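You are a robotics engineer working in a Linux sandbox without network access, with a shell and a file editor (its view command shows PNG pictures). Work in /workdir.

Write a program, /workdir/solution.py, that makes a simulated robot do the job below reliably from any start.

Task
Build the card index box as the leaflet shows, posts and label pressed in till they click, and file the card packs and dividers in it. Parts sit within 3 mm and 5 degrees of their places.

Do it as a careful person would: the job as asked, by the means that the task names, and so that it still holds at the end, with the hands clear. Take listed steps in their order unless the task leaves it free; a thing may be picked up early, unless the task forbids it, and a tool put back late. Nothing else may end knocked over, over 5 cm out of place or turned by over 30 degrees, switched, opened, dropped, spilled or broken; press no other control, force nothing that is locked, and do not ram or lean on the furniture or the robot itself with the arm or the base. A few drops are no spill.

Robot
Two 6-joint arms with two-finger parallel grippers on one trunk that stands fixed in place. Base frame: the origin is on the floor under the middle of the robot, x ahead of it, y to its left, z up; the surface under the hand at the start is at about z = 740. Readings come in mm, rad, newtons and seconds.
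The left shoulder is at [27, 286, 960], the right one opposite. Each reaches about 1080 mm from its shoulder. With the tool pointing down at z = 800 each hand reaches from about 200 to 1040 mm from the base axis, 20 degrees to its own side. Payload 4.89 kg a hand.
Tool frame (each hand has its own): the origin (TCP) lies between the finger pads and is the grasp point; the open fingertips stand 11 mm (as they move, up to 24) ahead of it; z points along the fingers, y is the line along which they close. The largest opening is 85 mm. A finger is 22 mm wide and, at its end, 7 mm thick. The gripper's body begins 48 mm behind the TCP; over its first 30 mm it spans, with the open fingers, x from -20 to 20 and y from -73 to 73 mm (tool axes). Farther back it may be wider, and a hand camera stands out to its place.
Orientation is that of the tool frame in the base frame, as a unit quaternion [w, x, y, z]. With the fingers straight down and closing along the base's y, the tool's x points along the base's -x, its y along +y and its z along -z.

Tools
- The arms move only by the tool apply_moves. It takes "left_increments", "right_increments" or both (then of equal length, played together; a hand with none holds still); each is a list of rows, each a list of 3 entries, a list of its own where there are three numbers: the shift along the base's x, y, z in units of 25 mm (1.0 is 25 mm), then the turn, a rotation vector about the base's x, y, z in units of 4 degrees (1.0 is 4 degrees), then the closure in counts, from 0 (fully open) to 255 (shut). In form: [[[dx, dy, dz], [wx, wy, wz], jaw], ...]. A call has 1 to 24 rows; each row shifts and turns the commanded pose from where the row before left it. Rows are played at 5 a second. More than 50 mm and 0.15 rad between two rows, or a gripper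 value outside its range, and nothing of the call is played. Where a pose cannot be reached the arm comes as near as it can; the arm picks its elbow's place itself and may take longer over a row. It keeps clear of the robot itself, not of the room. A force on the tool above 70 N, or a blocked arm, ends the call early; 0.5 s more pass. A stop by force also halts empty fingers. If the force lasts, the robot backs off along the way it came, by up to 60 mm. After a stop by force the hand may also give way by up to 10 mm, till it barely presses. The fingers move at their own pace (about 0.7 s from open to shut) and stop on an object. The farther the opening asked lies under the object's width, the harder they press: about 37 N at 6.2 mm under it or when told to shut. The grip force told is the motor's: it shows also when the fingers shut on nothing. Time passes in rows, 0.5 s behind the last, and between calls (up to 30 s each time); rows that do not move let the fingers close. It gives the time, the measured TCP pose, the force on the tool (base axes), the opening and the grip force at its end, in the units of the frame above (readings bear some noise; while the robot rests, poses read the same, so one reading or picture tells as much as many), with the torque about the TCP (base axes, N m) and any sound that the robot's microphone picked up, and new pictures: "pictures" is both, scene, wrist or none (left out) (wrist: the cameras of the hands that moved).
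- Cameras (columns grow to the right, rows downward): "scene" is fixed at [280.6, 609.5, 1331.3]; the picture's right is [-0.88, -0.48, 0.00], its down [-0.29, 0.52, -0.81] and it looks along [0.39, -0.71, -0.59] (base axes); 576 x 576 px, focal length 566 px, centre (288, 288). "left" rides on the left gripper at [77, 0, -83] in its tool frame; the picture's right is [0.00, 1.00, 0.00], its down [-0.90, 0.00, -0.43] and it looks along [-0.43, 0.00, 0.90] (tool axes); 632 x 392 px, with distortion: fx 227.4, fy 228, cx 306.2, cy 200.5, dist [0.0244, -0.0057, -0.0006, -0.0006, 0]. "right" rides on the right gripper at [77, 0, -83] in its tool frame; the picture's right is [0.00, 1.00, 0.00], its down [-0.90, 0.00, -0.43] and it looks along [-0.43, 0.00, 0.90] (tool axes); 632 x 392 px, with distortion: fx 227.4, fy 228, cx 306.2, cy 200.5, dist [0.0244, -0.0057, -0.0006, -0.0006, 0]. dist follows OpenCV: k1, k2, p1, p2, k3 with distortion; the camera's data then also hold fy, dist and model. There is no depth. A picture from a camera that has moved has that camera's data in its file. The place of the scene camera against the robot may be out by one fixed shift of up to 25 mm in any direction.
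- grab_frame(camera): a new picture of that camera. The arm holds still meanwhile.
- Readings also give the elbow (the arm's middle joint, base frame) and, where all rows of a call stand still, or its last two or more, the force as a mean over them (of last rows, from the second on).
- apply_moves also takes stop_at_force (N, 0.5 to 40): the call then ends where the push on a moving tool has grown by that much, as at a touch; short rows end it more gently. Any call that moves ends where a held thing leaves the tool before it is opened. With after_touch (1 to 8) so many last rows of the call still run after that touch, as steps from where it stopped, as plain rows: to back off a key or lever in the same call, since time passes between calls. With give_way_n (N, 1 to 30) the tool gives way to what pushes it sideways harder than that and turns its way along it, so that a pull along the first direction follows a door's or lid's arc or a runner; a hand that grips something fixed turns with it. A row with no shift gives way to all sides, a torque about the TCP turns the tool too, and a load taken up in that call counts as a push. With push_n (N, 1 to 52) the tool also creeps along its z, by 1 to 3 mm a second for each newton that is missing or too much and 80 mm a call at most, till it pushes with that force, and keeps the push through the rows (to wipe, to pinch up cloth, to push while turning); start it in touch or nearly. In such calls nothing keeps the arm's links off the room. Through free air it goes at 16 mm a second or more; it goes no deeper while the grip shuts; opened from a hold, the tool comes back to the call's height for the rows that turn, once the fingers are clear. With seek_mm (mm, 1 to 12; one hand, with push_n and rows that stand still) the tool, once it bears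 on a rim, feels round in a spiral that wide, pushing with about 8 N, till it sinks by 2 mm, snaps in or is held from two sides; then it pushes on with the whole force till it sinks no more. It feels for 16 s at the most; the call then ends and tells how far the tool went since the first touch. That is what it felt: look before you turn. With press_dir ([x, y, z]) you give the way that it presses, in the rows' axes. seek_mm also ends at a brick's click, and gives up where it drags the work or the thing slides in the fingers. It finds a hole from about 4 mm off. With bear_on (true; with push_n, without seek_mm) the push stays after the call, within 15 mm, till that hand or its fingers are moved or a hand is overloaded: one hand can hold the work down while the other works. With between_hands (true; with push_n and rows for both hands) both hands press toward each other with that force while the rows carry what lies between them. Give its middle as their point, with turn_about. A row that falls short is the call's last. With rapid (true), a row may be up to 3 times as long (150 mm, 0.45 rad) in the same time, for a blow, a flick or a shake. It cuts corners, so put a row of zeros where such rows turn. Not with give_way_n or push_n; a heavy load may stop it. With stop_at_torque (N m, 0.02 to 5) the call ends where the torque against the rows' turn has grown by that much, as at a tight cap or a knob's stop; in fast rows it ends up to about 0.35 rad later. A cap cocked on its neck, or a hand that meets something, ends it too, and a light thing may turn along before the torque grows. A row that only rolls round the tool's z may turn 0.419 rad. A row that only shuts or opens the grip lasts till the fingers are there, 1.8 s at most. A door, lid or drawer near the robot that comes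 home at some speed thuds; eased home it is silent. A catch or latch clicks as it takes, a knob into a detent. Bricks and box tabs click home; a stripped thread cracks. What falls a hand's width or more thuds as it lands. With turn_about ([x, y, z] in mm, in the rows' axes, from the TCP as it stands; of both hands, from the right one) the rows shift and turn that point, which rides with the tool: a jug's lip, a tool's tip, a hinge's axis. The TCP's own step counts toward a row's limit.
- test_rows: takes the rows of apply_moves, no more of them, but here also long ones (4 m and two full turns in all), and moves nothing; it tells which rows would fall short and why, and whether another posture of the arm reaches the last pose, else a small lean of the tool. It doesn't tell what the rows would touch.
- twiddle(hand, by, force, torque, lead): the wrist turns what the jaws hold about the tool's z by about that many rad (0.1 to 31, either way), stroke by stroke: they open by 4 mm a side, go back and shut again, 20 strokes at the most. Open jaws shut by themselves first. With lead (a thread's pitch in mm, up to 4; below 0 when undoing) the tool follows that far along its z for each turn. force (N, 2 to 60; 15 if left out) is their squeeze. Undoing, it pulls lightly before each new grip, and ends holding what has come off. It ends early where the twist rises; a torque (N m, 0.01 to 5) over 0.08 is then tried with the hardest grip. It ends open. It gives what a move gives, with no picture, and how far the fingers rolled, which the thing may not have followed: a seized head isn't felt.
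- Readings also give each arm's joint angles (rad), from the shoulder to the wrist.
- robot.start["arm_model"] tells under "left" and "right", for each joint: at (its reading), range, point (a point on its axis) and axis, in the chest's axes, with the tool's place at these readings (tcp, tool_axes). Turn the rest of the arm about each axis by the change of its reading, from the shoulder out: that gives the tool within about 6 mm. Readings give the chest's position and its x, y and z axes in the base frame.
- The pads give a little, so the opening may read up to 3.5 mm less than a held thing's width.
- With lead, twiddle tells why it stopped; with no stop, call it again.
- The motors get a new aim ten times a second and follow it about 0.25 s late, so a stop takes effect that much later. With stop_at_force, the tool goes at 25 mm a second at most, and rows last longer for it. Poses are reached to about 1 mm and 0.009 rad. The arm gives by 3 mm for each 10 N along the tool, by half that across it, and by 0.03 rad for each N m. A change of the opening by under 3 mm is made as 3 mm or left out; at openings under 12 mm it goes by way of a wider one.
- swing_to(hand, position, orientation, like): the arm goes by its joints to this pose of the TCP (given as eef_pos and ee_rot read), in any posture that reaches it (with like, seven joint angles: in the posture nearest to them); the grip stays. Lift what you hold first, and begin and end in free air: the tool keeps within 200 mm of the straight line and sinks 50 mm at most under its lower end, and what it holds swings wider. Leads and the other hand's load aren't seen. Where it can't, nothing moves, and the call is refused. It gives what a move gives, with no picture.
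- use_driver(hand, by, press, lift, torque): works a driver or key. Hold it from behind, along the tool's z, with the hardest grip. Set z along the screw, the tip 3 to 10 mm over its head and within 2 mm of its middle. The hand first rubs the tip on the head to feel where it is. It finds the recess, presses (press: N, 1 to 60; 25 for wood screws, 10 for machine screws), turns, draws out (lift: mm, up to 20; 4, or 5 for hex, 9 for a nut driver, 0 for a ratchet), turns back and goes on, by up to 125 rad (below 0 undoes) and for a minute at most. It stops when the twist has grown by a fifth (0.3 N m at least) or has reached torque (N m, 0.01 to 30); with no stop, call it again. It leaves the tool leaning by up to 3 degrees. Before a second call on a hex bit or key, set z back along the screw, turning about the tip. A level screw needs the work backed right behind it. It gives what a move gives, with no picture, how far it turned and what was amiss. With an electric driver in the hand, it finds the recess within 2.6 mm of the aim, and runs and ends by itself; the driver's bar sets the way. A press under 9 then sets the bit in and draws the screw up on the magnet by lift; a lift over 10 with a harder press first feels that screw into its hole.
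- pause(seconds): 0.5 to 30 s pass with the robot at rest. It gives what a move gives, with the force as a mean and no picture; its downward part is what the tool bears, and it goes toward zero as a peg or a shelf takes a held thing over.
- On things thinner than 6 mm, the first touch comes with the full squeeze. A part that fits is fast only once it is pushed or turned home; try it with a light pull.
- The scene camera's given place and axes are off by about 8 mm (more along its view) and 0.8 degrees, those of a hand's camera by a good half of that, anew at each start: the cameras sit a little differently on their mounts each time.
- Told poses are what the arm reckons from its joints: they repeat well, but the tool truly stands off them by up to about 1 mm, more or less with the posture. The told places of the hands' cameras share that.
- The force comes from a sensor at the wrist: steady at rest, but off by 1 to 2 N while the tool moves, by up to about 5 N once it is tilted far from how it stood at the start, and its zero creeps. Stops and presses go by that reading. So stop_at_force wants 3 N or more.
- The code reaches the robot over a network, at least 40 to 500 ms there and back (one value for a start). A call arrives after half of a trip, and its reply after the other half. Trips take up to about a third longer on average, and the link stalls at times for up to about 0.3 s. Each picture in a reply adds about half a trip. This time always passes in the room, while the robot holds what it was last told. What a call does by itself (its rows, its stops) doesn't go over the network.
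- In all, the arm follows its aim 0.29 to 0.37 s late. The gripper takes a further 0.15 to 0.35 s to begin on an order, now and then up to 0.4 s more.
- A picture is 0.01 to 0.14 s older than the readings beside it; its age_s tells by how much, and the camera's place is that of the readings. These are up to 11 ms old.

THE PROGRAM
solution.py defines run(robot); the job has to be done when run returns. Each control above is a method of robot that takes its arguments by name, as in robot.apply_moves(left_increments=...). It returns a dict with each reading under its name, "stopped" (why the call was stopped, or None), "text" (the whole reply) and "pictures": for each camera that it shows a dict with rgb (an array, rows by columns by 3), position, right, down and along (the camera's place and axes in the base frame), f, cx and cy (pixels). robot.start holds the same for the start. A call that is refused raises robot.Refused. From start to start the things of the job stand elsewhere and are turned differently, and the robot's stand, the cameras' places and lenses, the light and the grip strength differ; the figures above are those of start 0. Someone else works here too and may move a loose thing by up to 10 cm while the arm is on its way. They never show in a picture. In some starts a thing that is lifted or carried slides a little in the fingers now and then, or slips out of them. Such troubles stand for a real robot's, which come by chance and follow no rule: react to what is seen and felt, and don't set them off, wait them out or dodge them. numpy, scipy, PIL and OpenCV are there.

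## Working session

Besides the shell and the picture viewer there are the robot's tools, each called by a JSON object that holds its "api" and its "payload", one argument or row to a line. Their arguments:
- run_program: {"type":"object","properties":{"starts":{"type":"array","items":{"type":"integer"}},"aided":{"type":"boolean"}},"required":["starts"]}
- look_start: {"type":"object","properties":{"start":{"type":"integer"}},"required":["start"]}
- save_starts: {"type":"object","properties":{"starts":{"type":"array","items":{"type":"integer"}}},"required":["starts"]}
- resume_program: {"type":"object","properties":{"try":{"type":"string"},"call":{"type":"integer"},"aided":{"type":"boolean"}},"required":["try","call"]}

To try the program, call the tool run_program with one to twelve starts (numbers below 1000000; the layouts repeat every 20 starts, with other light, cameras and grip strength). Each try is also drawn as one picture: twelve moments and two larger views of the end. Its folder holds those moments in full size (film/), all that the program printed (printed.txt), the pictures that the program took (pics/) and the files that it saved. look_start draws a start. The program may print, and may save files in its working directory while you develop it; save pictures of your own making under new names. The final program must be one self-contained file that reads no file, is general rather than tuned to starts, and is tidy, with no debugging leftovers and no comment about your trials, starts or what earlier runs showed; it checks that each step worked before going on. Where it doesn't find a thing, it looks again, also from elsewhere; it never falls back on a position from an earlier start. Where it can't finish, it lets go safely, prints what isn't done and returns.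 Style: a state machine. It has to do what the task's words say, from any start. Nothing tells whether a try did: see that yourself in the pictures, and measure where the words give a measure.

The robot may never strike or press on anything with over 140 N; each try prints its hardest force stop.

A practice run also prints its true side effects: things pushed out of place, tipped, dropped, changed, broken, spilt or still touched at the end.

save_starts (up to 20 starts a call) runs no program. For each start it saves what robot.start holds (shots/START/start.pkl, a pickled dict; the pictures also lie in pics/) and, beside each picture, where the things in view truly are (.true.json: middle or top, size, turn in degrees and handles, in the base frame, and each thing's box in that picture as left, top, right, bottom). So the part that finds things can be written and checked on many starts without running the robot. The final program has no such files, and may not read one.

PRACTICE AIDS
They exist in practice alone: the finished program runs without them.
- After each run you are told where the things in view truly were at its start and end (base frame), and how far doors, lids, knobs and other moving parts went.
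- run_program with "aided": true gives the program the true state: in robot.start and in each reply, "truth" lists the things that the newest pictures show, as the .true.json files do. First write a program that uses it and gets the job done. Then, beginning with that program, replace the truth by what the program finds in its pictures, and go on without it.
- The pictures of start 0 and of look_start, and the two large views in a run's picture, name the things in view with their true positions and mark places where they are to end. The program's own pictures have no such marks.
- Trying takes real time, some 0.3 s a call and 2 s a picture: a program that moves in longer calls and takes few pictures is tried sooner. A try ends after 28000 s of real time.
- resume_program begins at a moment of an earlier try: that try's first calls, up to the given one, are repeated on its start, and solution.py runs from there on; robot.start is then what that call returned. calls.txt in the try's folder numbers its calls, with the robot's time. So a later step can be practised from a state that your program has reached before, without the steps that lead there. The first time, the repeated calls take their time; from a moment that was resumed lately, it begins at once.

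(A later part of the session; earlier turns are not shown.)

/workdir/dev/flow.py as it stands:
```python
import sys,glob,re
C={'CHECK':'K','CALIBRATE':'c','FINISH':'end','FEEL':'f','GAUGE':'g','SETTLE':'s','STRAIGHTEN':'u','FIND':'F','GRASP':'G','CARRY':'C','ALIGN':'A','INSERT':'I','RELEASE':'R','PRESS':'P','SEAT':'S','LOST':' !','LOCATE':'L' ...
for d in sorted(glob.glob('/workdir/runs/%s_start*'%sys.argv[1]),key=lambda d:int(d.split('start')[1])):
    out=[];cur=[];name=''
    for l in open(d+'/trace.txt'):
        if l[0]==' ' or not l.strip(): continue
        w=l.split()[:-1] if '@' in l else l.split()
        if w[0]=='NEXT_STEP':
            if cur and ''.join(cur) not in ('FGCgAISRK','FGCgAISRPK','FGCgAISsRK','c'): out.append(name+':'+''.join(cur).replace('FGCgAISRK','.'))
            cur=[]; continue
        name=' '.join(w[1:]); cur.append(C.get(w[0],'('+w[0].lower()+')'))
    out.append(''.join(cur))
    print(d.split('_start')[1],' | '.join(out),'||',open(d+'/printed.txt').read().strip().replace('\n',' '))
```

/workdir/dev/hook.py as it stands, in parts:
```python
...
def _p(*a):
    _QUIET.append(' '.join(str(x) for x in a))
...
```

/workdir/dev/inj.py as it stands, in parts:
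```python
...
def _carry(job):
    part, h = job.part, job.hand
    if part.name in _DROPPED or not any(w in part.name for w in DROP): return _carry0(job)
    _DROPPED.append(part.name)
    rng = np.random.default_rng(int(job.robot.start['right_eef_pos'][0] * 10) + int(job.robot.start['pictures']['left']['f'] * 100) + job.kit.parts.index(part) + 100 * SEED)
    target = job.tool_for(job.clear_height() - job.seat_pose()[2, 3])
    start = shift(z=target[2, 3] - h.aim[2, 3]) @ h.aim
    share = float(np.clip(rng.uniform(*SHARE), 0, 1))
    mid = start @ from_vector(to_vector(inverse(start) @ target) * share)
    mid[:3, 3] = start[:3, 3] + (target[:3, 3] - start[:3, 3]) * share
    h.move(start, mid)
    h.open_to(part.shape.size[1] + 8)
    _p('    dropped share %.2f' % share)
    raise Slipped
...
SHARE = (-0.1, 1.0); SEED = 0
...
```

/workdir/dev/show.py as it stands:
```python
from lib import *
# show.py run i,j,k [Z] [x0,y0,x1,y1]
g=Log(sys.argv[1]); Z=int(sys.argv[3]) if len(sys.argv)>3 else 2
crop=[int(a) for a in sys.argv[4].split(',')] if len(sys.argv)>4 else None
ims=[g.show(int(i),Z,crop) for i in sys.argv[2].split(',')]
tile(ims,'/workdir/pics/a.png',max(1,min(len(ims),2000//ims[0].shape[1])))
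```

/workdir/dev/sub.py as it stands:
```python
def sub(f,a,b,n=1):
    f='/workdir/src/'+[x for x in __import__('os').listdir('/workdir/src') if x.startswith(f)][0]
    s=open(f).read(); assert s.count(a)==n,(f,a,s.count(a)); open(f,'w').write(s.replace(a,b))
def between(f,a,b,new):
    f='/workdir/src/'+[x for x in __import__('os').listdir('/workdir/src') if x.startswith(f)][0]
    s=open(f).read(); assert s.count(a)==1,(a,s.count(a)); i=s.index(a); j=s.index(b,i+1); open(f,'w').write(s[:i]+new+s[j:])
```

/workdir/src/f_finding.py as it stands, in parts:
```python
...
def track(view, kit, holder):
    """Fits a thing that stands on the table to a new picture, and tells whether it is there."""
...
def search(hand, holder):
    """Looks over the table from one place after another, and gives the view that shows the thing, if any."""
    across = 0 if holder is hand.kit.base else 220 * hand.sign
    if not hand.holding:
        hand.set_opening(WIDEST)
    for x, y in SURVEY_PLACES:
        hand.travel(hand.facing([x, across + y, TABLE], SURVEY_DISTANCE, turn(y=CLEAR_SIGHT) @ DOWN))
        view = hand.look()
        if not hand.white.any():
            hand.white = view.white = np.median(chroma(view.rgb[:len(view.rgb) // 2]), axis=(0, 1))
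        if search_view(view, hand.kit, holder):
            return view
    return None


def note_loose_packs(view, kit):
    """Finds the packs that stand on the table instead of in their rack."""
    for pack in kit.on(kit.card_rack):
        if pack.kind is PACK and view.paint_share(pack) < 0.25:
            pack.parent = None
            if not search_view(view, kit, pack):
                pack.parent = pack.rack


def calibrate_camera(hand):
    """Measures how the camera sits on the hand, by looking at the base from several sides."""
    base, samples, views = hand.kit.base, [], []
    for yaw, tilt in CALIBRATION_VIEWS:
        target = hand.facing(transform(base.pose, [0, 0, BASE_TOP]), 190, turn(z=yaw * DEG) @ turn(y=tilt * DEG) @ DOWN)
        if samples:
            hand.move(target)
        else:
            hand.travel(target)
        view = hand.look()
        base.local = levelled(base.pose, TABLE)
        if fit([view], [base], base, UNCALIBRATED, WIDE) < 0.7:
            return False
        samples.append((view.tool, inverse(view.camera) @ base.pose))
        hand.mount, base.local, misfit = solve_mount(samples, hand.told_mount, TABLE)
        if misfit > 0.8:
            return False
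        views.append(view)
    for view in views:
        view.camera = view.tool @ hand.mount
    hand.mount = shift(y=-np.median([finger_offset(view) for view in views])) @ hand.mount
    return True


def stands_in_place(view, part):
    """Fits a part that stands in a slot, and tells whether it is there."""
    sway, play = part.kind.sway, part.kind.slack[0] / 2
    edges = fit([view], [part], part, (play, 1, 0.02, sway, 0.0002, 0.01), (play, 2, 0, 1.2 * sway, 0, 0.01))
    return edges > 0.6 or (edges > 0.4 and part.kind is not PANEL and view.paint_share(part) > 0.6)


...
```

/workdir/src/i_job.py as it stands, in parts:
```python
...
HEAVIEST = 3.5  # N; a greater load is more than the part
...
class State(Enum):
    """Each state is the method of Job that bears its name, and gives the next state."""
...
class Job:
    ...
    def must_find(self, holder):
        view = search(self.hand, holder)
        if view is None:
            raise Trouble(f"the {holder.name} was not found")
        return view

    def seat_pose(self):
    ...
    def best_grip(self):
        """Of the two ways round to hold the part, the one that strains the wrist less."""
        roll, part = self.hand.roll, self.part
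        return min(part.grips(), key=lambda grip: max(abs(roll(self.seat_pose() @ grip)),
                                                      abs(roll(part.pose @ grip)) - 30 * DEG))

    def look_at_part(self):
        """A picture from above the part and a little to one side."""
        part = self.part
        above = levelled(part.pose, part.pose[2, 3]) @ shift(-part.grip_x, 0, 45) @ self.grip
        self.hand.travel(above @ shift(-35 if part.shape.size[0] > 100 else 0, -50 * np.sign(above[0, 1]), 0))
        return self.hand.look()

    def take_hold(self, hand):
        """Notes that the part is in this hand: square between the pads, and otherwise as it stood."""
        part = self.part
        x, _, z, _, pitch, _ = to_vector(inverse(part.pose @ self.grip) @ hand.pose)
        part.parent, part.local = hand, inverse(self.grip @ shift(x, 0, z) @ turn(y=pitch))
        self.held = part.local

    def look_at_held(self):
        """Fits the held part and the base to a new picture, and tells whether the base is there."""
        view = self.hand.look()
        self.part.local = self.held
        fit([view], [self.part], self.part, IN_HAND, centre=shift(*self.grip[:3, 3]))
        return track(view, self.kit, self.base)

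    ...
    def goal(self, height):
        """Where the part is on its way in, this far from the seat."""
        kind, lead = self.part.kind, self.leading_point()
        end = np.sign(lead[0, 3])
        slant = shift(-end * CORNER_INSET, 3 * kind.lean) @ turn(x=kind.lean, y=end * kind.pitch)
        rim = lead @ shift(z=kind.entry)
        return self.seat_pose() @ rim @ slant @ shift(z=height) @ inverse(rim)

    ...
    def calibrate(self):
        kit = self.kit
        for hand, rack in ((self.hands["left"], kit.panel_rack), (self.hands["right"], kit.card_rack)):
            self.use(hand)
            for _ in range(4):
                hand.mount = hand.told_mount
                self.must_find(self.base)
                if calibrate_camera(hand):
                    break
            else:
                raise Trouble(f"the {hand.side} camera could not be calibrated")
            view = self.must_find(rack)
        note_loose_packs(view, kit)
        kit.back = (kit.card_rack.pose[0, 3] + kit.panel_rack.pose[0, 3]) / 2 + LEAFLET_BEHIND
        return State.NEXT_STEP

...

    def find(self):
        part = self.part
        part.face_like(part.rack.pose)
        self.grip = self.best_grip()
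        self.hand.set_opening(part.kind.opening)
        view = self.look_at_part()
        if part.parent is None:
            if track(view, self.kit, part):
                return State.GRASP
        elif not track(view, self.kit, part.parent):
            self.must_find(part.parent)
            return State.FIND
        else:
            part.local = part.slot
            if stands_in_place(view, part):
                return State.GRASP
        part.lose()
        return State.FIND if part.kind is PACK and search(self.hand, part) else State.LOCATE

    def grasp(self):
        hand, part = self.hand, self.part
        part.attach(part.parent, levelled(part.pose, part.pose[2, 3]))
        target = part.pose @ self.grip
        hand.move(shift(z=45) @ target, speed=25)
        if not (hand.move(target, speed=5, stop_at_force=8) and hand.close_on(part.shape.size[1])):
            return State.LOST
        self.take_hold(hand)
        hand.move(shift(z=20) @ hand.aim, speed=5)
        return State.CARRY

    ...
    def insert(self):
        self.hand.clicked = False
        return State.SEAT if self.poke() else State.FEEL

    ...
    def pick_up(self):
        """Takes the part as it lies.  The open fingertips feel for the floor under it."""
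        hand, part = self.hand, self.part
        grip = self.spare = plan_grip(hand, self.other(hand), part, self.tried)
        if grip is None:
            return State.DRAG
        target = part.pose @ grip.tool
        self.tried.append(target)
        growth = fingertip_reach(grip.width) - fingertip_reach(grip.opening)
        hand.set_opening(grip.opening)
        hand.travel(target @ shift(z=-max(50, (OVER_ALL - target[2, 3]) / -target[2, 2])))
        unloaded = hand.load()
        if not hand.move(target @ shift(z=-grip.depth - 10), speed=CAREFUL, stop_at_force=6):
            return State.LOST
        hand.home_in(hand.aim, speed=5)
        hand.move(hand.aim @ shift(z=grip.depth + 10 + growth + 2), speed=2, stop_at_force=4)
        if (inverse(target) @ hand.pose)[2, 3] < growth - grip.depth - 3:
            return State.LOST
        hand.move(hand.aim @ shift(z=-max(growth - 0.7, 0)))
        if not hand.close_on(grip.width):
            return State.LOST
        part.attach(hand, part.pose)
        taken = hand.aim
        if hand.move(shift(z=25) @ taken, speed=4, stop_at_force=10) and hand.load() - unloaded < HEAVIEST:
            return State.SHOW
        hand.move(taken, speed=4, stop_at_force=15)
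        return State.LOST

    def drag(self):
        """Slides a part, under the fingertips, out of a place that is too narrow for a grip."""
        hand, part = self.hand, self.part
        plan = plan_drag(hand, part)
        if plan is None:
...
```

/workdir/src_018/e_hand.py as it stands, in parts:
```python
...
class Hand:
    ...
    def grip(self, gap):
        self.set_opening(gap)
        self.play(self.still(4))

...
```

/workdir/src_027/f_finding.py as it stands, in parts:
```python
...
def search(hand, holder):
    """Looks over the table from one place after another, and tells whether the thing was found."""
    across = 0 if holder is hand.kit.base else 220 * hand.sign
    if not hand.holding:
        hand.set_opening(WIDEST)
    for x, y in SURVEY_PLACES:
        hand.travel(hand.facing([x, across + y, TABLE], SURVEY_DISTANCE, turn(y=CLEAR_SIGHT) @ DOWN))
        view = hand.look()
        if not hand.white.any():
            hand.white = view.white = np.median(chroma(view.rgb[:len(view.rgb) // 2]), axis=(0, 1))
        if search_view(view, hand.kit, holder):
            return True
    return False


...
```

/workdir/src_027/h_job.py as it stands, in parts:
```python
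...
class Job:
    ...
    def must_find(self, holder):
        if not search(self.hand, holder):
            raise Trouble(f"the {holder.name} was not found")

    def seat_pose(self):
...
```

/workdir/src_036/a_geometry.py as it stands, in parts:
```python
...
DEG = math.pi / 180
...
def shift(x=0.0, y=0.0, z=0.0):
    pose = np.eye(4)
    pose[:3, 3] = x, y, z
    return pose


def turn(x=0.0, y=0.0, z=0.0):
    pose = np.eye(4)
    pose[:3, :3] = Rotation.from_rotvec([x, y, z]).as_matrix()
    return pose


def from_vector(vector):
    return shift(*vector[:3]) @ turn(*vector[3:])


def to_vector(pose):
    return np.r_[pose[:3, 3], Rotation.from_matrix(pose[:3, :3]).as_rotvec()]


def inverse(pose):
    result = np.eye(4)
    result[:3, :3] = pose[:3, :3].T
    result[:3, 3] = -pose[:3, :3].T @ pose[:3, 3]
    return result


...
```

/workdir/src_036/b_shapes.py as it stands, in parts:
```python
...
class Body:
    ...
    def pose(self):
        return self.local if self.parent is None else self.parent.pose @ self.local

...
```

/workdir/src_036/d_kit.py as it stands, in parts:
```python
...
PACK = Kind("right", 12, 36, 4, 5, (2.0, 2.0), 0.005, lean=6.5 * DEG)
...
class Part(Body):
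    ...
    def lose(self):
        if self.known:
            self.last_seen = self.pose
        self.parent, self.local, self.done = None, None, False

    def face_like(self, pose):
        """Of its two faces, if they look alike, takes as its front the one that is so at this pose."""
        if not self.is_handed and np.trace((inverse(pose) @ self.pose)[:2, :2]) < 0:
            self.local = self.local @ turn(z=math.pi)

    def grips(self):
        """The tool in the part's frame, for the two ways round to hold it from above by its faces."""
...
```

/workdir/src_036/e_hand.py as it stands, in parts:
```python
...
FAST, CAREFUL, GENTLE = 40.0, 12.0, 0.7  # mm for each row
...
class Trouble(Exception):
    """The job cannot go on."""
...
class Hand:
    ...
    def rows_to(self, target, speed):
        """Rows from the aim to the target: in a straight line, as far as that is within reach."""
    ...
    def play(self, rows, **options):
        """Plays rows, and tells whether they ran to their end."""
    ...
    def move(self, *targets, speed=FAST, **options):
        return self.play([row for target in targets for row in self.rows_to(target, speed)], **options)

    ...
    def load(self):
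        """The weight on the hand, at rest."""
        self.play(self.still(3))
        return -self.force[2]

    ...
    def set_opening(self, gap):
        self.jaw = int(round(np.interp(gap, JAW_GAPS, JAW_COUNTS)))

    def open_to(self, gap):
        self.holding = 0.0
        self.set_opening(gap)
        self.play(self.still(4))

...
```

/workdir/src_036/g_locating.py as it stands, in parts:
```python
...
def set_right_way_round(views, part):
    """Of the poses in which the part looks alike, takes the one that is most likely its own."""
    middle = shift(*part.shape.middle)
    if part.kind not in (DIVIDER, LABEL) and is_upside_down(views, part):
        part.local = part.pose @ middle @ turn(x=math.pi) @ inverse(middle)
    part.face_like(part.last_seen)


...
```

{"api": "resume_program", "payload": {
  "try": "037_start216",
  "call": 283
}}

```text
start 216: the program ran to its end; ended at 1119 s after 184 calls; force stops 0; side effects: none; picture: runs/039_start216/film.png
truly, at the start (base frame, mm): index box base middle [665.0, 19.0, 748.0], turned -88.0 degrees; long box panel middle [530.0, 255.0, 775.0], turned -90.0 degrees; short box panel middle [572.0, 255.0, 775.0], turned -90.0 degrees; long box panel middle [614.0, 255.0, 775.0], turned -90.0 degrees; short box panel middle [656.0, 255.0, 775.0], turned -90.0 degrees; red divider middle [695.0, 255.0, 795.0], turned -90.0 degrees; blue divider middle [737.0, 255.0, 795.0], turned -90.0 degrees; green divider middle [779.0, 255.0, 795.0], turned -90.0 degrees; pink card pack middle [769.0, -215.0, 784.0], turned -90.0 degrees; blue card pack middle [675.0, -320.0, 778.0], turned -178.0 degrees; green card pack middle [657.0, -215.0, 784.0], turned -90.0 degrees; grooved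 corner post middle [595.0, -149.0, 780.0], turned -90.0 degrees; grooved corner post middle [595.0, -193.0, 780.0], turned -90.0 degrees; grooved corner post middle [595.0, -237.0, 780.0], turned -90.0 degrees; grooved corner post middle [595.0, -281.0, 780.0], turned -90.0 degrees; brass label holder middle [537.0, -215.0, 763.0], turned -90.0 degrees
truly, at the end (base frame, mm): index box base middle [665.0, 18.0, 748.0], turned -88.0 degrees; long box panel middle [734.0, 21.0, 785.0], turned -88.0 degrees; short box panel middle [670.0, 93.0, 785.0], turned 2.0 degrees; long box panel middle [611.0, 16.0, 785.0], turned -88.0 degrees; short box panel middle [675.0, -57.0, 785.0], turned -178.0 degrees; red divider middle [695.0, 255.0, 795.0], turned -90.0 degrees; blue divider middle [737.0, 255.0, 795.0], turned -90.0 degrees; green divider middle [700.0, 20.0, 797.0], turned -88.0 degrees; pink card pack middle [769.0, -215.0, 784.0], turned -90.0 degrees; blue card pack middle [679.0, 18.0, 791.0], turned -88.0 degrees; green card pack middle [714.0, 21.0, 790.0], turned -88.0 degrees; grooved corner post middle [732.0, 95.0, 782.0], turned -88.0 degrees; grooved corner post middle [737.0, -55.0, 782.0], turned -88.0 degrees; grooved corner post middle [608.0, 91.0, 782.0], turned -88.0 degrees; grooved corner post middle [614.0, -59.0, 782.0], turned -87.0 degrees; brass label holder middle [591.0, 15.0, 765.0], turned -88.0 degrees
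Cannot go on: the blue pack lies where it cannot be taken.
GAVE UP blue pack inside
Not done: blue divider, pink pack, red divider.
cpu 92 s, 467 calls, 46 looks
```

```bash
cd /workdir; python3 dev/flow.py 039; grep "dropped\|located\|plan \|^LOST\|^DRAG\|look " runs/039_start216/trace.txt | cut -c1-150 | awk '/look /{l=$2; next} {print l": "$0}'
```

```text
216 green pack:cFG !Lpwy !LpwCgAISsRK | green divider:FG !L | FLpw !Lpd !Lpd(give_up)end || Cannot go on: the blue pack lies where it cannot be taken. GAVE UP blue pack inside Not done: blue divider, pink pack, red divider. cpu 92 s, 467 calls, 46 looks
0:     dropped share 1.00
0: LOST green pack @291
4:     located (array([714.33,  18.99, 791.24]), array([-0.  ,  0.33,  0.94]), 'sup 0.98')
4:     plan w22 o34 d4 tip [ 0.  0. 72.] tilt 19 clr 60.7 5.2 at [733.27  19.76 845.98]
4: LOST green pack @316
8:     located (array([440.15,   0.28, 777.6 ]), array([ 0., -0.,  1.]), 'sup 0.97')
8:     plan USE o34 d12 tip [ 0.  0. 64.] tilt 0 clr 65.1 114.2 at [440.15   0.29 827.53]
16:     dropped share 1.00
16: LOST green divider @375
20:     located (array([690.06,  19.52, 786.7 ]), array([0.  , 0.11, 0.99]), 'sup 0.87')
30:     located (array([ 675.15, -319.86,  777.84]), array([-0., -0.,  1.]), 'sup 0.97')
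34:     located (array([ 675.28, -319.98,  777.48]), array([-0.,  0.,  1.]), 'sup 0.98')
34:     plan USE o34 d12 tip [ 0.  0. 64.] tilt 0 clr 51.0 61.8 at [ 675.28 -319.97  827.41]
37:     dropped share 1.00
37: LOST blue pack @435
41:     located (array([676.94,  20.25, 793.24]), array([-0.02, -0.36,  0.93]), 'sup 0.98')
41:     plan none
41: DRAG blue pack @446
41: LOST blue pack @450
45:     located (array([679.16,  17.44, 791.14]), array([ 0.  , -0.36,  0.93]), 'sup 0.98')
45:     plan none
45: DRAG blue pack @461
```

```bash
cd /workdir/dev; python3 show.py 039_start216 20,21,22,23,40,41,44,45 1; awk '/^FIND blue pack/{p=1} /^PICK_UP blue/{p=0} p' ../runs/039_start216/trace.txt | cut -c1-170 | head -60;  awk '/^DRAG blue pack/{p=1} /^LOCATE blue/{p=0} p' ../runs/039_start216/trace.txt | cut -c1-170
```

```text
FIND blue pack @387
   #388 t918 r 18  [ 661.9 -179.2  878.6] e [ 0.23  0.12 -0.26] F [0.  0.  0.2] T [ 0.    0.02 -0.01] gap 36.5 0.1  
   #389 t920 r 1  [ 661.8 -179.3  878.8] e [ 0.13  0.02 -0.06] F [-0.2 -0.1  0. ] T [0.02 0.   0.  ] gap 36.5 0.2  
    look 21
      fit card rack 3 sup 0.78 [ 0.2   2.38 -0.1   0.   -0.    0.18]
      fit card rack 3 sup 0.78 [ 0.2   2.38 -0.1   0.   -0.    0.18]
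      fit blue pack 1 sup 0.41 [-0.72  0.23 -0.    0.01 -0.   -0.19]
    present blue pack find False 0.41 0.35
   #390 t924 r 18  [ 707.7 -222.9 1044.4] e [-0.45 -0.14 -0.85] F [ 0.1  0.4 -0.5] T [-0.01  0.05 -0.03] gap 85.2 0.1  
   #391 t926 r 1  [ 707.7 -222.9 1044.4] e [-0.45 -0.14 -0.85] F [-0.1  0.7 -0.8] T [-0.06  0.03 -0.03] gap 85.2 0.0  
    look 22
      fit blue pack 1 sup 0.40 [12.43 11.45 -1.98 -0.05  0.08  3.14]
      fit blue pack 1 sup 0.31 [13.95 -7.06  1.83  0.19 -0.   -0.61]
      fit blue pack 1 sup 0.24 [-14.88 -10.86  -0.87  -0.18  -0.01   1.82]
   #392 t928 r 6  [ 797.6 -223.5 1044.6] e [-0.55 -0.74 -0.65] F [-0.6  0.1  0. ] T [-0.01 -0.08 -0.02] gap 85.2 0.0  
   #393 t930 r 1  [ 798.4 -223.  1045.1] e [ 0.25 -0.24 -0.15] F [-0.4 -0.4 -0.9] T [ 0.08 -0.03 -0.03] gap 85.2 0.1  
    look 23
      fit blue pack 1 sup 0.20 [ 9.12 14.35 -3.08 -0.05 -0.01  0.73]
      fit blue pack 1 sup 0.41 [ 5.45  4.9  -2.95 -0.08 -0.09 -4.93]
      fit blue pack 1 sup 0.31 [11.2  -1.01  1.36 -0.18  0.01 -0.93]
   #394 t933 r 8  [ 617.8 -222.9 1044.7] e [-0.35 -0.14 -0.55] F [-0.2  0.3 -0.3] T [-0.01 -0.02 -0.02] gap 85.2 0.1  
   #395 t934 r 1  [ 617.6 -222.9 1044.8] e [-0.55 -0.14 -0.45] F [-0.1  0.4 -0.2] T [-0.03  0.   -0.01] gap 85.2 0.1  
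    look 24
      fit blue pack 1 sup 0.37 [-1.42 -0.89 -5.67  0.51  0.03  0.62]
      fit blue pack 1 sup 0.39 [ 9.5  15.65  0.63  0.14  0.05  3.48]
      fit blue pack 1 sup 0.40 [12.37 -7.2   3.89 -0.02  0.44  1.19]
   #396 t937 r 6  [ 707.9  -92.9 1045.3] e [-0.25 -0.14  0.05] F [-0.4  0.  -0.3] T [ 0.03 -0.06 -0.03] gap 85.2 0.0  
   #397 t938 r 1  [ 707.9  -93.1 1045.4] e [-0.25 -0.34  0.15] F [-0.3  0.2 -0.4] T [ 0.   -0.04 -0.02] gap 85.2 0.1  
    look 25
      fit blue pack 1 sup 0.40 [-15.31  10.94   0.07   0.56  -0.09  -1.12]
      fit blue pack 1 sup 0.42 [ 0.65 -2.64  5.88  0.2  -0.25 -0.87]
      fit blue pack 1 sup 0.22 [-22.22  -6.58  -0.93  -0.2   -0.01  -2.38]
   #398 t942 r 10  [ 707.6 -352.6 1044.4] e [-0.55  0.16 -0.85] F [-0.4  1.1 -0.3] T [-0.12 -0.03  0.  ] gap 85.2 0.0  
   #399 t943 r 1  [ 707.6 -352.5 1044.4] e [-0.55  0.26 -0.85] F [-0.1  0.6 -0.5] T [-0.04  0.02 -0.02] gap 85.2 0.1  
    look 26
      fit blue pack 1 sup 0.32 [-6.47 15.34 -0.63 -0.23  0.23  2.55]
      fit blue pack 1 sup 0.21 [-6.71 -2.85  0.54 -0.08 -0.05  2.22]
      fit blue pack 1 sup 0.26 [ -9.47 -13.15   0.99   0.02  -0.01   2.88]
LOCATE blue pack @399
   #400 t946 r 8  [ 772.  -217.   955.4] e [-0.37 -0.53  0.15] F [-0.2  0.5 -0.2] T [-0.03 -0.03  0.  ] gap 85.2 0.1  
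   #401 t948 r 1  [ 772.2 -217.2  955.3] e [-0.17 -0.73  0.05] F [-0.1  0.3 -0.5] T [-0.01 -0.01 -0.01] gap 85.2 0.1  
    look 27
   #402 t949 r 4  [ 695.  -216.3  962.8] e [ 0.01  0.17 -0.02] F [-0.3  0.1  0.7] T [ 0.01 -0.01 -0.02] gap 85.2 0.1  
   #403 t950 r 1  [ 695.2 -216.   962.7] e [ 0.21  0.47 -0.12] F [-0.3 -0.2  0.2] T [0.05 0.   0.  ] gap 85.2 0.0  
    look 28
   #404 t952 r 4  [ 738.8 -297.8  944.7] e [ 0.13 -0.47  0.52] F [-1.1  0.7  0.1] T [-0.07 -0.11 -0.06] gap 85.2 0.1  
   #405 t954 r 1  [ 739.  -298.1  944.4] e [ 0.33 -0.77  0.22] F [-1.5  0.6  0.3] T [-0.06 -0.16 -0.09] gap 85.2 0.1  
    look 29
   #406 t957 r 7  [ 737.6 -135.9  945.3] e [-0.88 -0.77 -1.11] F [ 0.4 -0.7  0. ] T [ 0.09  0.06 -0.05] gap 85.2 0.0  
   #407 t959 r 1  [ 738.2 -134.4  945.5] e [-0.28  0.73 -0.91] F [ 0.9 -0.6 -0.2] T [ 0.05  0.14 -0.09] gap 85.2 0.1  
    look 30
      fit base 7 sup 0.81 [-0.27  1.07 -0.02  0.    0.    0.06]
      fit base 7 sup 0.80 [-0.27  1.07 -0.02  0.    0.    0.07]
      fit card rack 2 sup 0.82 [ 0.45 -1.01 -0.03 -0.   -0.   -0.11]
      fit card rack 2 sup 0.82 [ 0.45 -1.01 -0.03 -0.   -0.   -0.11]
      fit panel rack 1 sup 0.91 [-0.26  0.83 -0.   -0.    0.    0.07]
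      fit panel rack 1 sup 0.91 [-0.23  0.83 -0.   -0.    0.    0.09]
    located (array([ 675.15, -319.86,  777.84]), array([-0., -0.,  1.]), 'sup 0.97')
   #408 t971 r 9  [ 733.  -322.9  955.6] e [-0.3  -0.28  0.35] F [ 0.5  0.6 -0.3] T [-0.05  0.07 -0.01] gap 85.2 0.0  
   #409 t972 r 1  [ 733.1 -323.   955.4] e [-0.2  -0.38  0.15] F [ 0.2  0.4 -0.7] T [-0.03  0.05 -0.01] gap 85.2 0.1  
DRAG blue pack @446
   #447 t1072 r 9  [690.1  51.5 890.2] e [ 0.65 -0.19  0.2 ] F [-0.2  0.5  0.2] T [-0.08 -0.05 -0.01] gap 15.6 0.0  
   #448 t1074 r 2 {'stop_at_force': 6} [689.8  51.5 868.8] e [ 0.35 -0.19  0.29] F [ 0.1 -0.2  0.6] T [ 0.03  0.   -0.01] gap 15.6 0.1  
   #449 t1077 r 13 {'stop_at_force': 4} [690.4  51.8 857.9] e [ 0.95  0.11 14.39] F [-0.2 -0.2  1.1] T [ 0.05 -0.01  0.  ] gap 15.6 0.1 stopped in row 9 (right hand): tou
   #450 t1079 r 5 {'push_n': 6, 'stop_at_force': 12} [670.3  47.9 856.9] e [-0.78  1.28 -1.  ] F [0.3 2.5 5.1] T [ 0.11  0.11 -0.02] gap 15.6 0.1  
LOST blue pack @450
   #451 t1081 l 5  [ 599.8  420.4 1170.7] e [-0.2  0.4  0.7] F [-0.5 -0.3  0. ] T [ 0.03 -0.05  0.01] gap 85.2 0.0  
   #452 t1082 r 5  [670.3  46.5 905.1] e [ 0.  -1.1 -1.8] F [0.3 0.1 0.2] T [ 0.02  0.05 -0.03] gap 15.6 0.0  
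   #453 t1084 l 2  [ 600.   420.4 1120.8] e [0.  0.4 0.8] F [-0.7 -1.   1.3] T [ 0.12 -0.07  0.03] gap 85.2 0.1  
DRAG blue pack @461
GIVE_UP blue pack @461
   #462 t1109 l 5  [ 599.9  419.6 1170.8] e [-0.1 -0.4  0.8] F [-1.  -1.  -0.1] T [ 0.14 -0.12  0.01] gap 85.2 0.1  
   #463 t1110 l 2  [ 600.2  419.7 1120.9] e [ 0.2 -0.3  0.9] F [-0.7 -1.2  0.5] T [ 0.16 -0.06  0.03] gap 85.2 0.1  
   #464 t1112 r 5  [654.1 100.3 991.4] e [-0.45 -0.48 -0.66] F [ 1.1 -0.4 -0.7] T [ 0.    0.14 -0.09] gap 85.2 0.0  
   #465 t1116 r 16  [ 599.5 -420.6 1119.1] e [-0.5 -0.6 -0.9] F [0.  0.1 0. ] T [-0.02 -0.01 -0.01] gap 85.2 0.0  
FINISH blue pack @465
   #466 t1117 l 1  [ 600.1  420.  1120.9] e [0.1 0.  0.9] F [-0.1 -0.7  0.1] T [0.08 0.02 0.02] gap 85.2 0.0  
   #467 t1118 r 1  [ 599.6 -420.6 1119.1] e [-0.4 -0.6 -0.9] F [ 0.1 -0.1  0.1] T [ 0.01  0.   -0.01] gap 85.2 0.0  
```

View /workdir/pics/a.png

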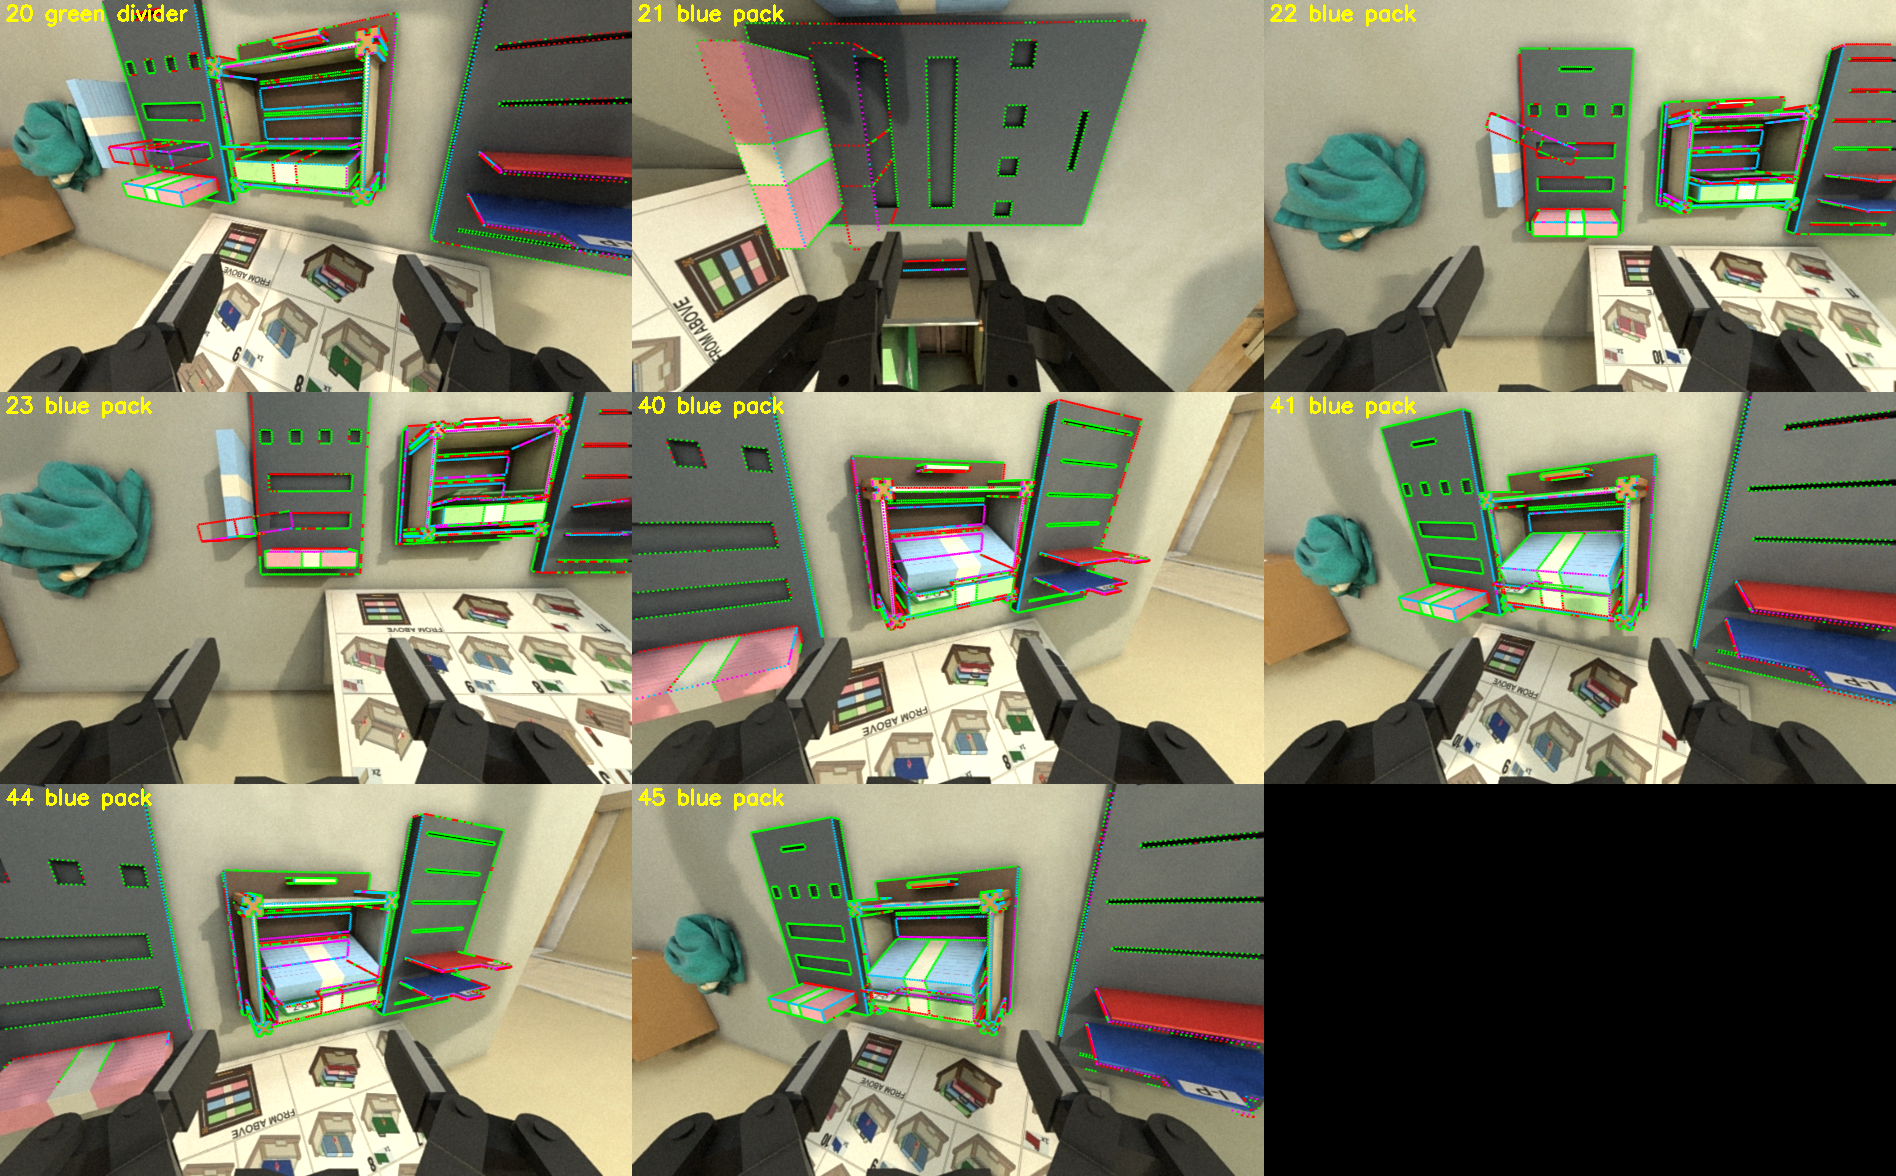

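```bash
cd /workdir; for r in 024_start114 025_start2 031_start114 031_start15 031_start2 036_start13 036_start15 037_start200; do echo "== $r"; grep -v "  fit \|look \|^    at\|present" runs/$r/trace.txt | grep -B5 "left the tool" | grep -v "^--" | cut -c1-125 | sed 's/ e \[[^]]*\]//; s/ T \[[^]]*\]//' ; grep -o "stopped in row [0-9]* ([a-z]* hand): the held" runs/$r/texts.txt; done | cut -c1-130
```

```text
== 024_start114
CARRY post 4
   #201 t535 r 11  [667.6 -79.8 974.9] F [-0.3 -0.5  0.1] gap 16.0 30.6  
   #202 t536 r 1  [667.8 -80.1 974.9] F [ 0.1 -0.1  0.2] gap 16.0 30.4  
  -> truth [ 0.3  0.1  0.8 -0.2  0. ] base [ 0.9  0.3  0.  -0.2  0. ]
GAUGE post 4
   #203 t539 r 14 {'stop_at_force': 5} [666.9 -80.6 909.7] F [-0.2  0.   0.4] gap
stopped in row 7 (right hand): the held
== 025_start2
GRASP post 2
   #68 t151 r 2  [ 545.4 -293.1  860.6] F [-0.3 -0.1  0.3] gap 32.0 0.1  
   #69 t153 r 9 {'stop_at_force': 8} [ 545.2 -293.2  815.9] F [-0.3 -0.4  0.4] ga
   #70 t155 r 4  [ 545.1 -293.2  815.8] F [-0.3 -0.2  0.4] gap 15.8 34.7  
   #71 t157 r 4  [ 545.  -293.1  835.3] F [ 0.2 -0.6 -0.6] gap 15.8 35.4  
   #72 t159 r 17  [ 552.2 -243.8  916.4] F [0.1 0.1 0.3] gap 0.0 27.8 stopp
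stopped in row 7 (right hand): the held
== 031_start114
   #264 t562 l 1  [704.6 289.2 856.2] F [-0.2  0.1  0.5] gap 20.1 0.0  
GRASP right panel @264
   #265 t564 l 3  [755.1 253.9 855.5] F [-0.5  0.3  0. ] gap 20.1 0.0  
   #266 t567 l 9 {'stop_at_force': 8} [755.2 253.9 810.5] F [0.  0.3 0.5] gap 20.
   #267 t569 l 4  [755.2 253.9 810.8] F [-0.4  0.2  0.4] gap 2.7 25.8  
   #268 t571 l 4  [755.2 253.9 830.7] F [ 0.2  0.4 -0.3] gap 0.0 25.0 stopped in 
stopped in row 4 (left hand): the held
== 031_start15
   #37 t88 r 2  [ 596.3 -149.   861. ] F [ 0.2 -0.9  0.1] gap 32.5 0.1  
   #38 t90 r 9 {'stop_at_force': 8} [ 596.4 -148.9  816.3] F [ 0.1 -0.9  1. ] gap 32
   #39 t93 r 4  [ 596.5 -148.9  816.3] F [ 0.  -0.9  0.9] gap 15.9 32.8  
   #40 t94 r 4  [ 596.4 -149.1  835.8] F [-0.3 -1.3 -0.3] gap 15.9 33.1  
CARRY post 1 @40
   #41 t97 r 22  [ 622.8 -135.4  917.4] F [-0.6 -1.   0.6] gap 0.0 23.6 stoppe
   #457 t958 l 4  [789.4 220.8 899.1] F [-0.6  0.8  0.5] gap 28.1 0.2  
   #458 t960 l 9 {'stop_at_force': 8} [789.7 221.3 853.6] F [-0.9  0.1  0.8] gap 
   #459 t963 l 4  [789.4 221.3 853.7] F [-1.8  0.2  0.8] gap 2.0 26.9  
   #460 t964 l 4  [789.3 221.2 874.4] F [-0.1  0.1 -0.2] gap 0.0 1.4  
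LOST green divider @460
   #461 t965 r 5  [ 600.2 -420.  1125.1] F [-0.1 -0.5  0.1] gap 36.5 0.1 stopped in 
   #532 t1137 r 4  [ 713.9 -216.5  856.3] F [-0.2 -1.1 -1.4] gap 22.0 32.5  
CARRY blue pack @532
   #533 t1142 r 22  [666.9  13.9 961.2] F [ 1.1 -0.8 -1.4] gap 22.0 32.9  
   #534 t1143 r 1  [667.   13.8 961.3] F [ 1.2 -1.  -1.4] gap 22.0 32.1  
GAUGE blue pack @534
   #535 t1149 r 10 {'stop_at_force': 5} [665.1   8.4 862.8] F [0.5 0.  1. ] gap 0.0 26.
stopped in row 8 (right hand): the held
stopped in row 1 (left hand): the held
stopped in row 10 (right hand): the held
== 031_start2
   #192 t422 l 3  [479.9 155.3 856. ] F [0.2 0.2 0.1] gap 20.1 0.0  
   #193 t425 l 9 {'stop_at_force': 8} [479.5 155.6 811. ] F [0.3 0.2 0.5] gap 20.
   #194 t427 l 4  [479.5 155.6 810.9] F [0.4 0.2 0.3] gap 2.6 29.8  
   #195 t428 l 4  [479.2 155.5 831. ] F [ 0.3  0.3 -0.9] gap 2.6 29.3  
CARRY back panel @195
   #196 t430 l 24  [482.2 147.6 934.1] F [0.3 0.2 0.1] gap 0.0 27.8 stopped in
stopped in row 5 (left hand): the held
== 036_start13
   #364 t843 l 3  [689.  205.  899.3] F [-0.4  0.6 -0.7] gap 28.0 0.0  
   #365 t846 l 9 {'stop_at_force': 8} [689.2 205.1 854.5] F [0.1 0.5 0.5] gap 28.
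   #366 t848 l 4  [689.1 205.1 854.5] F [-0.3  0.2  0.5] gap 2.0 33.0  
   #367 t850 l 4  [689.2 205.2 874.2] F [-0.2  0.  -0.6] gap 2.0 33.0  
CARRY blue divider @367
   #368 t852 l 12  [653.3 120.8 985. ] F [ 0.2  0.6 -0.2] gap 0.0 31.9 stopped
   #409 t1010 l 1  [693.5 323.4 778.4] F [-0.2  0.7 -0.5] gap 85.2 0.1  
   #410 t1013 l 9 {'stop_at_force': 4} [693.7 321.1 764.1] F [0.4 0.8 1.4] gap 85
   #411 t1014 l 1  [693.6 321.3 765.8] F [-0.5  0.4  0.9] gap 85.2 0.5  
   #412 t1018 l 4  [694.  321.5 768.3] F [-1.8 -0.4  5.4] gap 75.6 1.0  
LOST blue divider @412
   #413 t1019 r 5  [ 600.5 -419.9 1128.8] F [-0.7  0.   0.1] gap 36.4 0.0 stopped
stopped in row 6 (left hand): the held
stopped in row 1 (left hand): the held
== 036_start15
   #280 t600 l 3  [575.9 257.  855.9] F [-0.4 -0.2 -0.2] gap 20.0 0.1  
   #281 t603 l 9 {'stop_at_force': 8} [576.  256.1 811. ] F [0.2 0.7 0.3] gap 20.
   #282 t605 l 4  [576.  256.1 811.1] F [0.4 0.8 0.5] gap 2.9 27.6  
   #283 t607 l 4  [575.7 256.2 831.6] F [-0.3  0.3 -0.9] gap 2.9 28.0  
CARRY left panel @283
   #284 t609 l 14  [586.1 236.4 934.6] F [-0.5  0.7 -0.3] gap 0.0 26.6 stop
stopped in row 4 (left hand): the held
== 037_start200
   #451 t1025 r 4  [ 768.7 -257.4  878.8] F [0.  1.  0.5] gap 36.3 0.1  
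   #452 t1028 r 9 {'stop_at_force': 8} [ 768.5 -257.7  833.6] F [0.2 0.5 0.9] gap
   #453 t1030 r 4  [ 768.5 -257.7  833.8] F [0.4 0.9 0.7] gap 22.1 37.2  
   #454 t1032 r 4  [ 768.5 -257.9  853.2] F [ 0.1  0.6 -1.6] gap 22.1 37.1  
CARRY pink pack @454
   #455 t1033 r 14  [ 768.3 -257.6  891.1] F [0.3 0.  0. ] gap 11.5 0.0 stoppe
stopped in row 2 (right hand): the held
```

```bash
cd /workdir/dev; cat > /tmp/e3.py <<'EOF'
import sys; sys.path.insert(0,'/workdir/dev')
from sub import *
between('f_','def note_loose_packs(','def calibrate_camera(','')
sub('i_','''            view = self.must_find(rack)
        note_loose_packs(view, kit)
''','''            self.must_find(rack)
''')
sub('i_','''        view = search(self.hand, holder)
        if view is None:
            raise Trouble(f"the {holder.name} was not found")
        return view
''','''        if not search(self.hand, holder):
            raise Trouble(f"the {holder.name} was not found")
''')
sub('f_','''and gives the view that shows the thing, if any."""''','''and tells whether the thing was found."""''')
sub('f_','''            return view
    return None
''','''            return True
    return False
''')
between('i_','    def find(self):','    def grasp(self):','''    def find(self):
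        part = self.part
        part.local = part.slot
        self.grip = self.best_grip()
        self.hand.set_opening(part.kind.opening)
        view = self.look_at_part()
        if not track(view, self.kit, part.rack):
            self.must_find(part.rack)
            return State.FIND
        if stands_in_place(view, part):
            return State.GRASP
        part.local = part.slot
        part.lose()
        return State.LOCATE

''')
sub('i_','''        taken = hand.aim
        if hand.move(shift(z=25) @ taken, speed=4, stop_at_force=10) and hand.load() - unloaded < HEAVIEST:
            return State.SHOW
        hand.move(taken, speed=4, stop_at_force=15)
        return State.LOST
''','''        taken = hand.aim
        if not hand.move(shift(z=25) @ taken, speed=4, stop_at_force=10) or hand.load() - unloaded > HEAVIEST:
            hand.move(taken, speed=4, stop_at_force=15)
            return State.LOST
        if not (grip.fit_for_use and target[2, 2] < -math.cos(3 * DEG)):
            return State.SHOW
        self.grip = grip.tool
        self.take_hold(hand)
        return State.CARRY
''')
sub('d_','''    def face_like(self, pose):
        """Of its two faces, if they look alike, takes as its front the one that is so at this pose."""
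        if not self.is_handed and np.trace((inverse(pose) @ self.pose)[:2, :2]) < 0:
            self.local = self.local @ turn(z=math.pi)

''','')
sub('g_','''    part.face_like(part.last_seen)
''','''    if not part.is_handed and np.trace((inverse(part.last_seen) @ part.pose)[:2, :2]) < 0:
        part.local = part.pose @ turn(z=math.pi)
''')
EOF
python3 /tmp/e3.py; cd ..; grep -n "def search_view" -A24 src/f_finding.py; python3 - <<'EOF'
s=open('/workdir/dev/inj.py').read()
a=s.index("    share = float"); b=s.index("    _p('    dropped")
s=s[:a]+'''    raw = rng.uniform(*SHARE); share = float(np.clip(raw, 0, 1))
    mid = start @ from_vector(to_vector(inverse(start) @ target) * share)
    mid[:3, 3] = start[:3, 3] + (target[:3, 3] - start[:3, 3]) * share
    if raw < 0:
        h.move(shift(z=(start[2, 3] - h.aim[2, 3]) * max(0, 1 + raw / 0.3)) @ h.aim)
    elif raw > 1:
        h.move(start, mid); job.look_at_held()
        low = job.goal(part.kind.entry + 16) @ shift(y=-5.5 if part.kind is PACK else -3.5) @ inverse(part.local)
        h.move(h.aim @ from_vector(to_vector(inverse(h.aim) @ low) * min(1, (raw - 1) / 0.3)), speed=10)
    else:
        rows = h.rows_to(start, FAST) + h.rows_to(mid, FAST); h.holding = 0.0; h.set_opening(part.shape.size[1] + 14)
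        rows[-1] = [*rows[-1][:2], h.jaw]; rows[-2] = [*rows[-2][:2], h.jaw]; h.play(rows)
    h.open_to(part.shape.size[1] + 14); share = raw
'''+s[b:]
open('/workdir/dev/inj.py','w').write(s)
EOF
cat > dev/m.py <<'EOF'
_RESUME=('037_start216', 182); _CAP=1300; DROP=('pack','divider','panel'); SHARE=(-0.2,0.35); SEED=2
EOF
dev/build.sh dev/inj.py dev/m.py
```

```text
33:def search_view(view, kit, holder):
34-    """Searches a whole picture for a thing that stands on the table, with all that it holds."""
35-    bodies = [holder] + kit.on(holder)
36-    painted = [body for body in bodies if body.paint is not None]
37-    if not painted:
38-        return False
39-    before, holder.local = holder.local, shift(z=TABLE)
40-    if holder is kit.base:
41-        moves = [move @ turn(z=quarter * 90 * DEG) for move in outline_matches(view, holder, 2)
42-                 for quarter in range(4)]
43-    else:
44-        moves = paint_matches(view, [body for body in painted if length(body.paint) > 0.3], 3)
45-    results = []
46-    for move in moves:
47-        holder.local = move @ shift(z=TABLE)
48-        edges = fit([view], bodies, holder, (20, 20, 5, 0.01, 0.01, 0.2), WIDE)
49-        results.append((edges + np.mean([view.paint_share(body) for body in painted]), edges, holder.local))
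50-    score, edges, best = max(results, key=lambda result: result[0])
51-    found = edges > (0.75 if holder is kit.base else 0.5) and score > 1.1
52-    holder.local = levelled(best, TABLE) if found else before
53-    return found
54-
55-
56-def search(hand, holder):
57-    """Looks over the table from one place after another, and tells whether the thing was found."""
```

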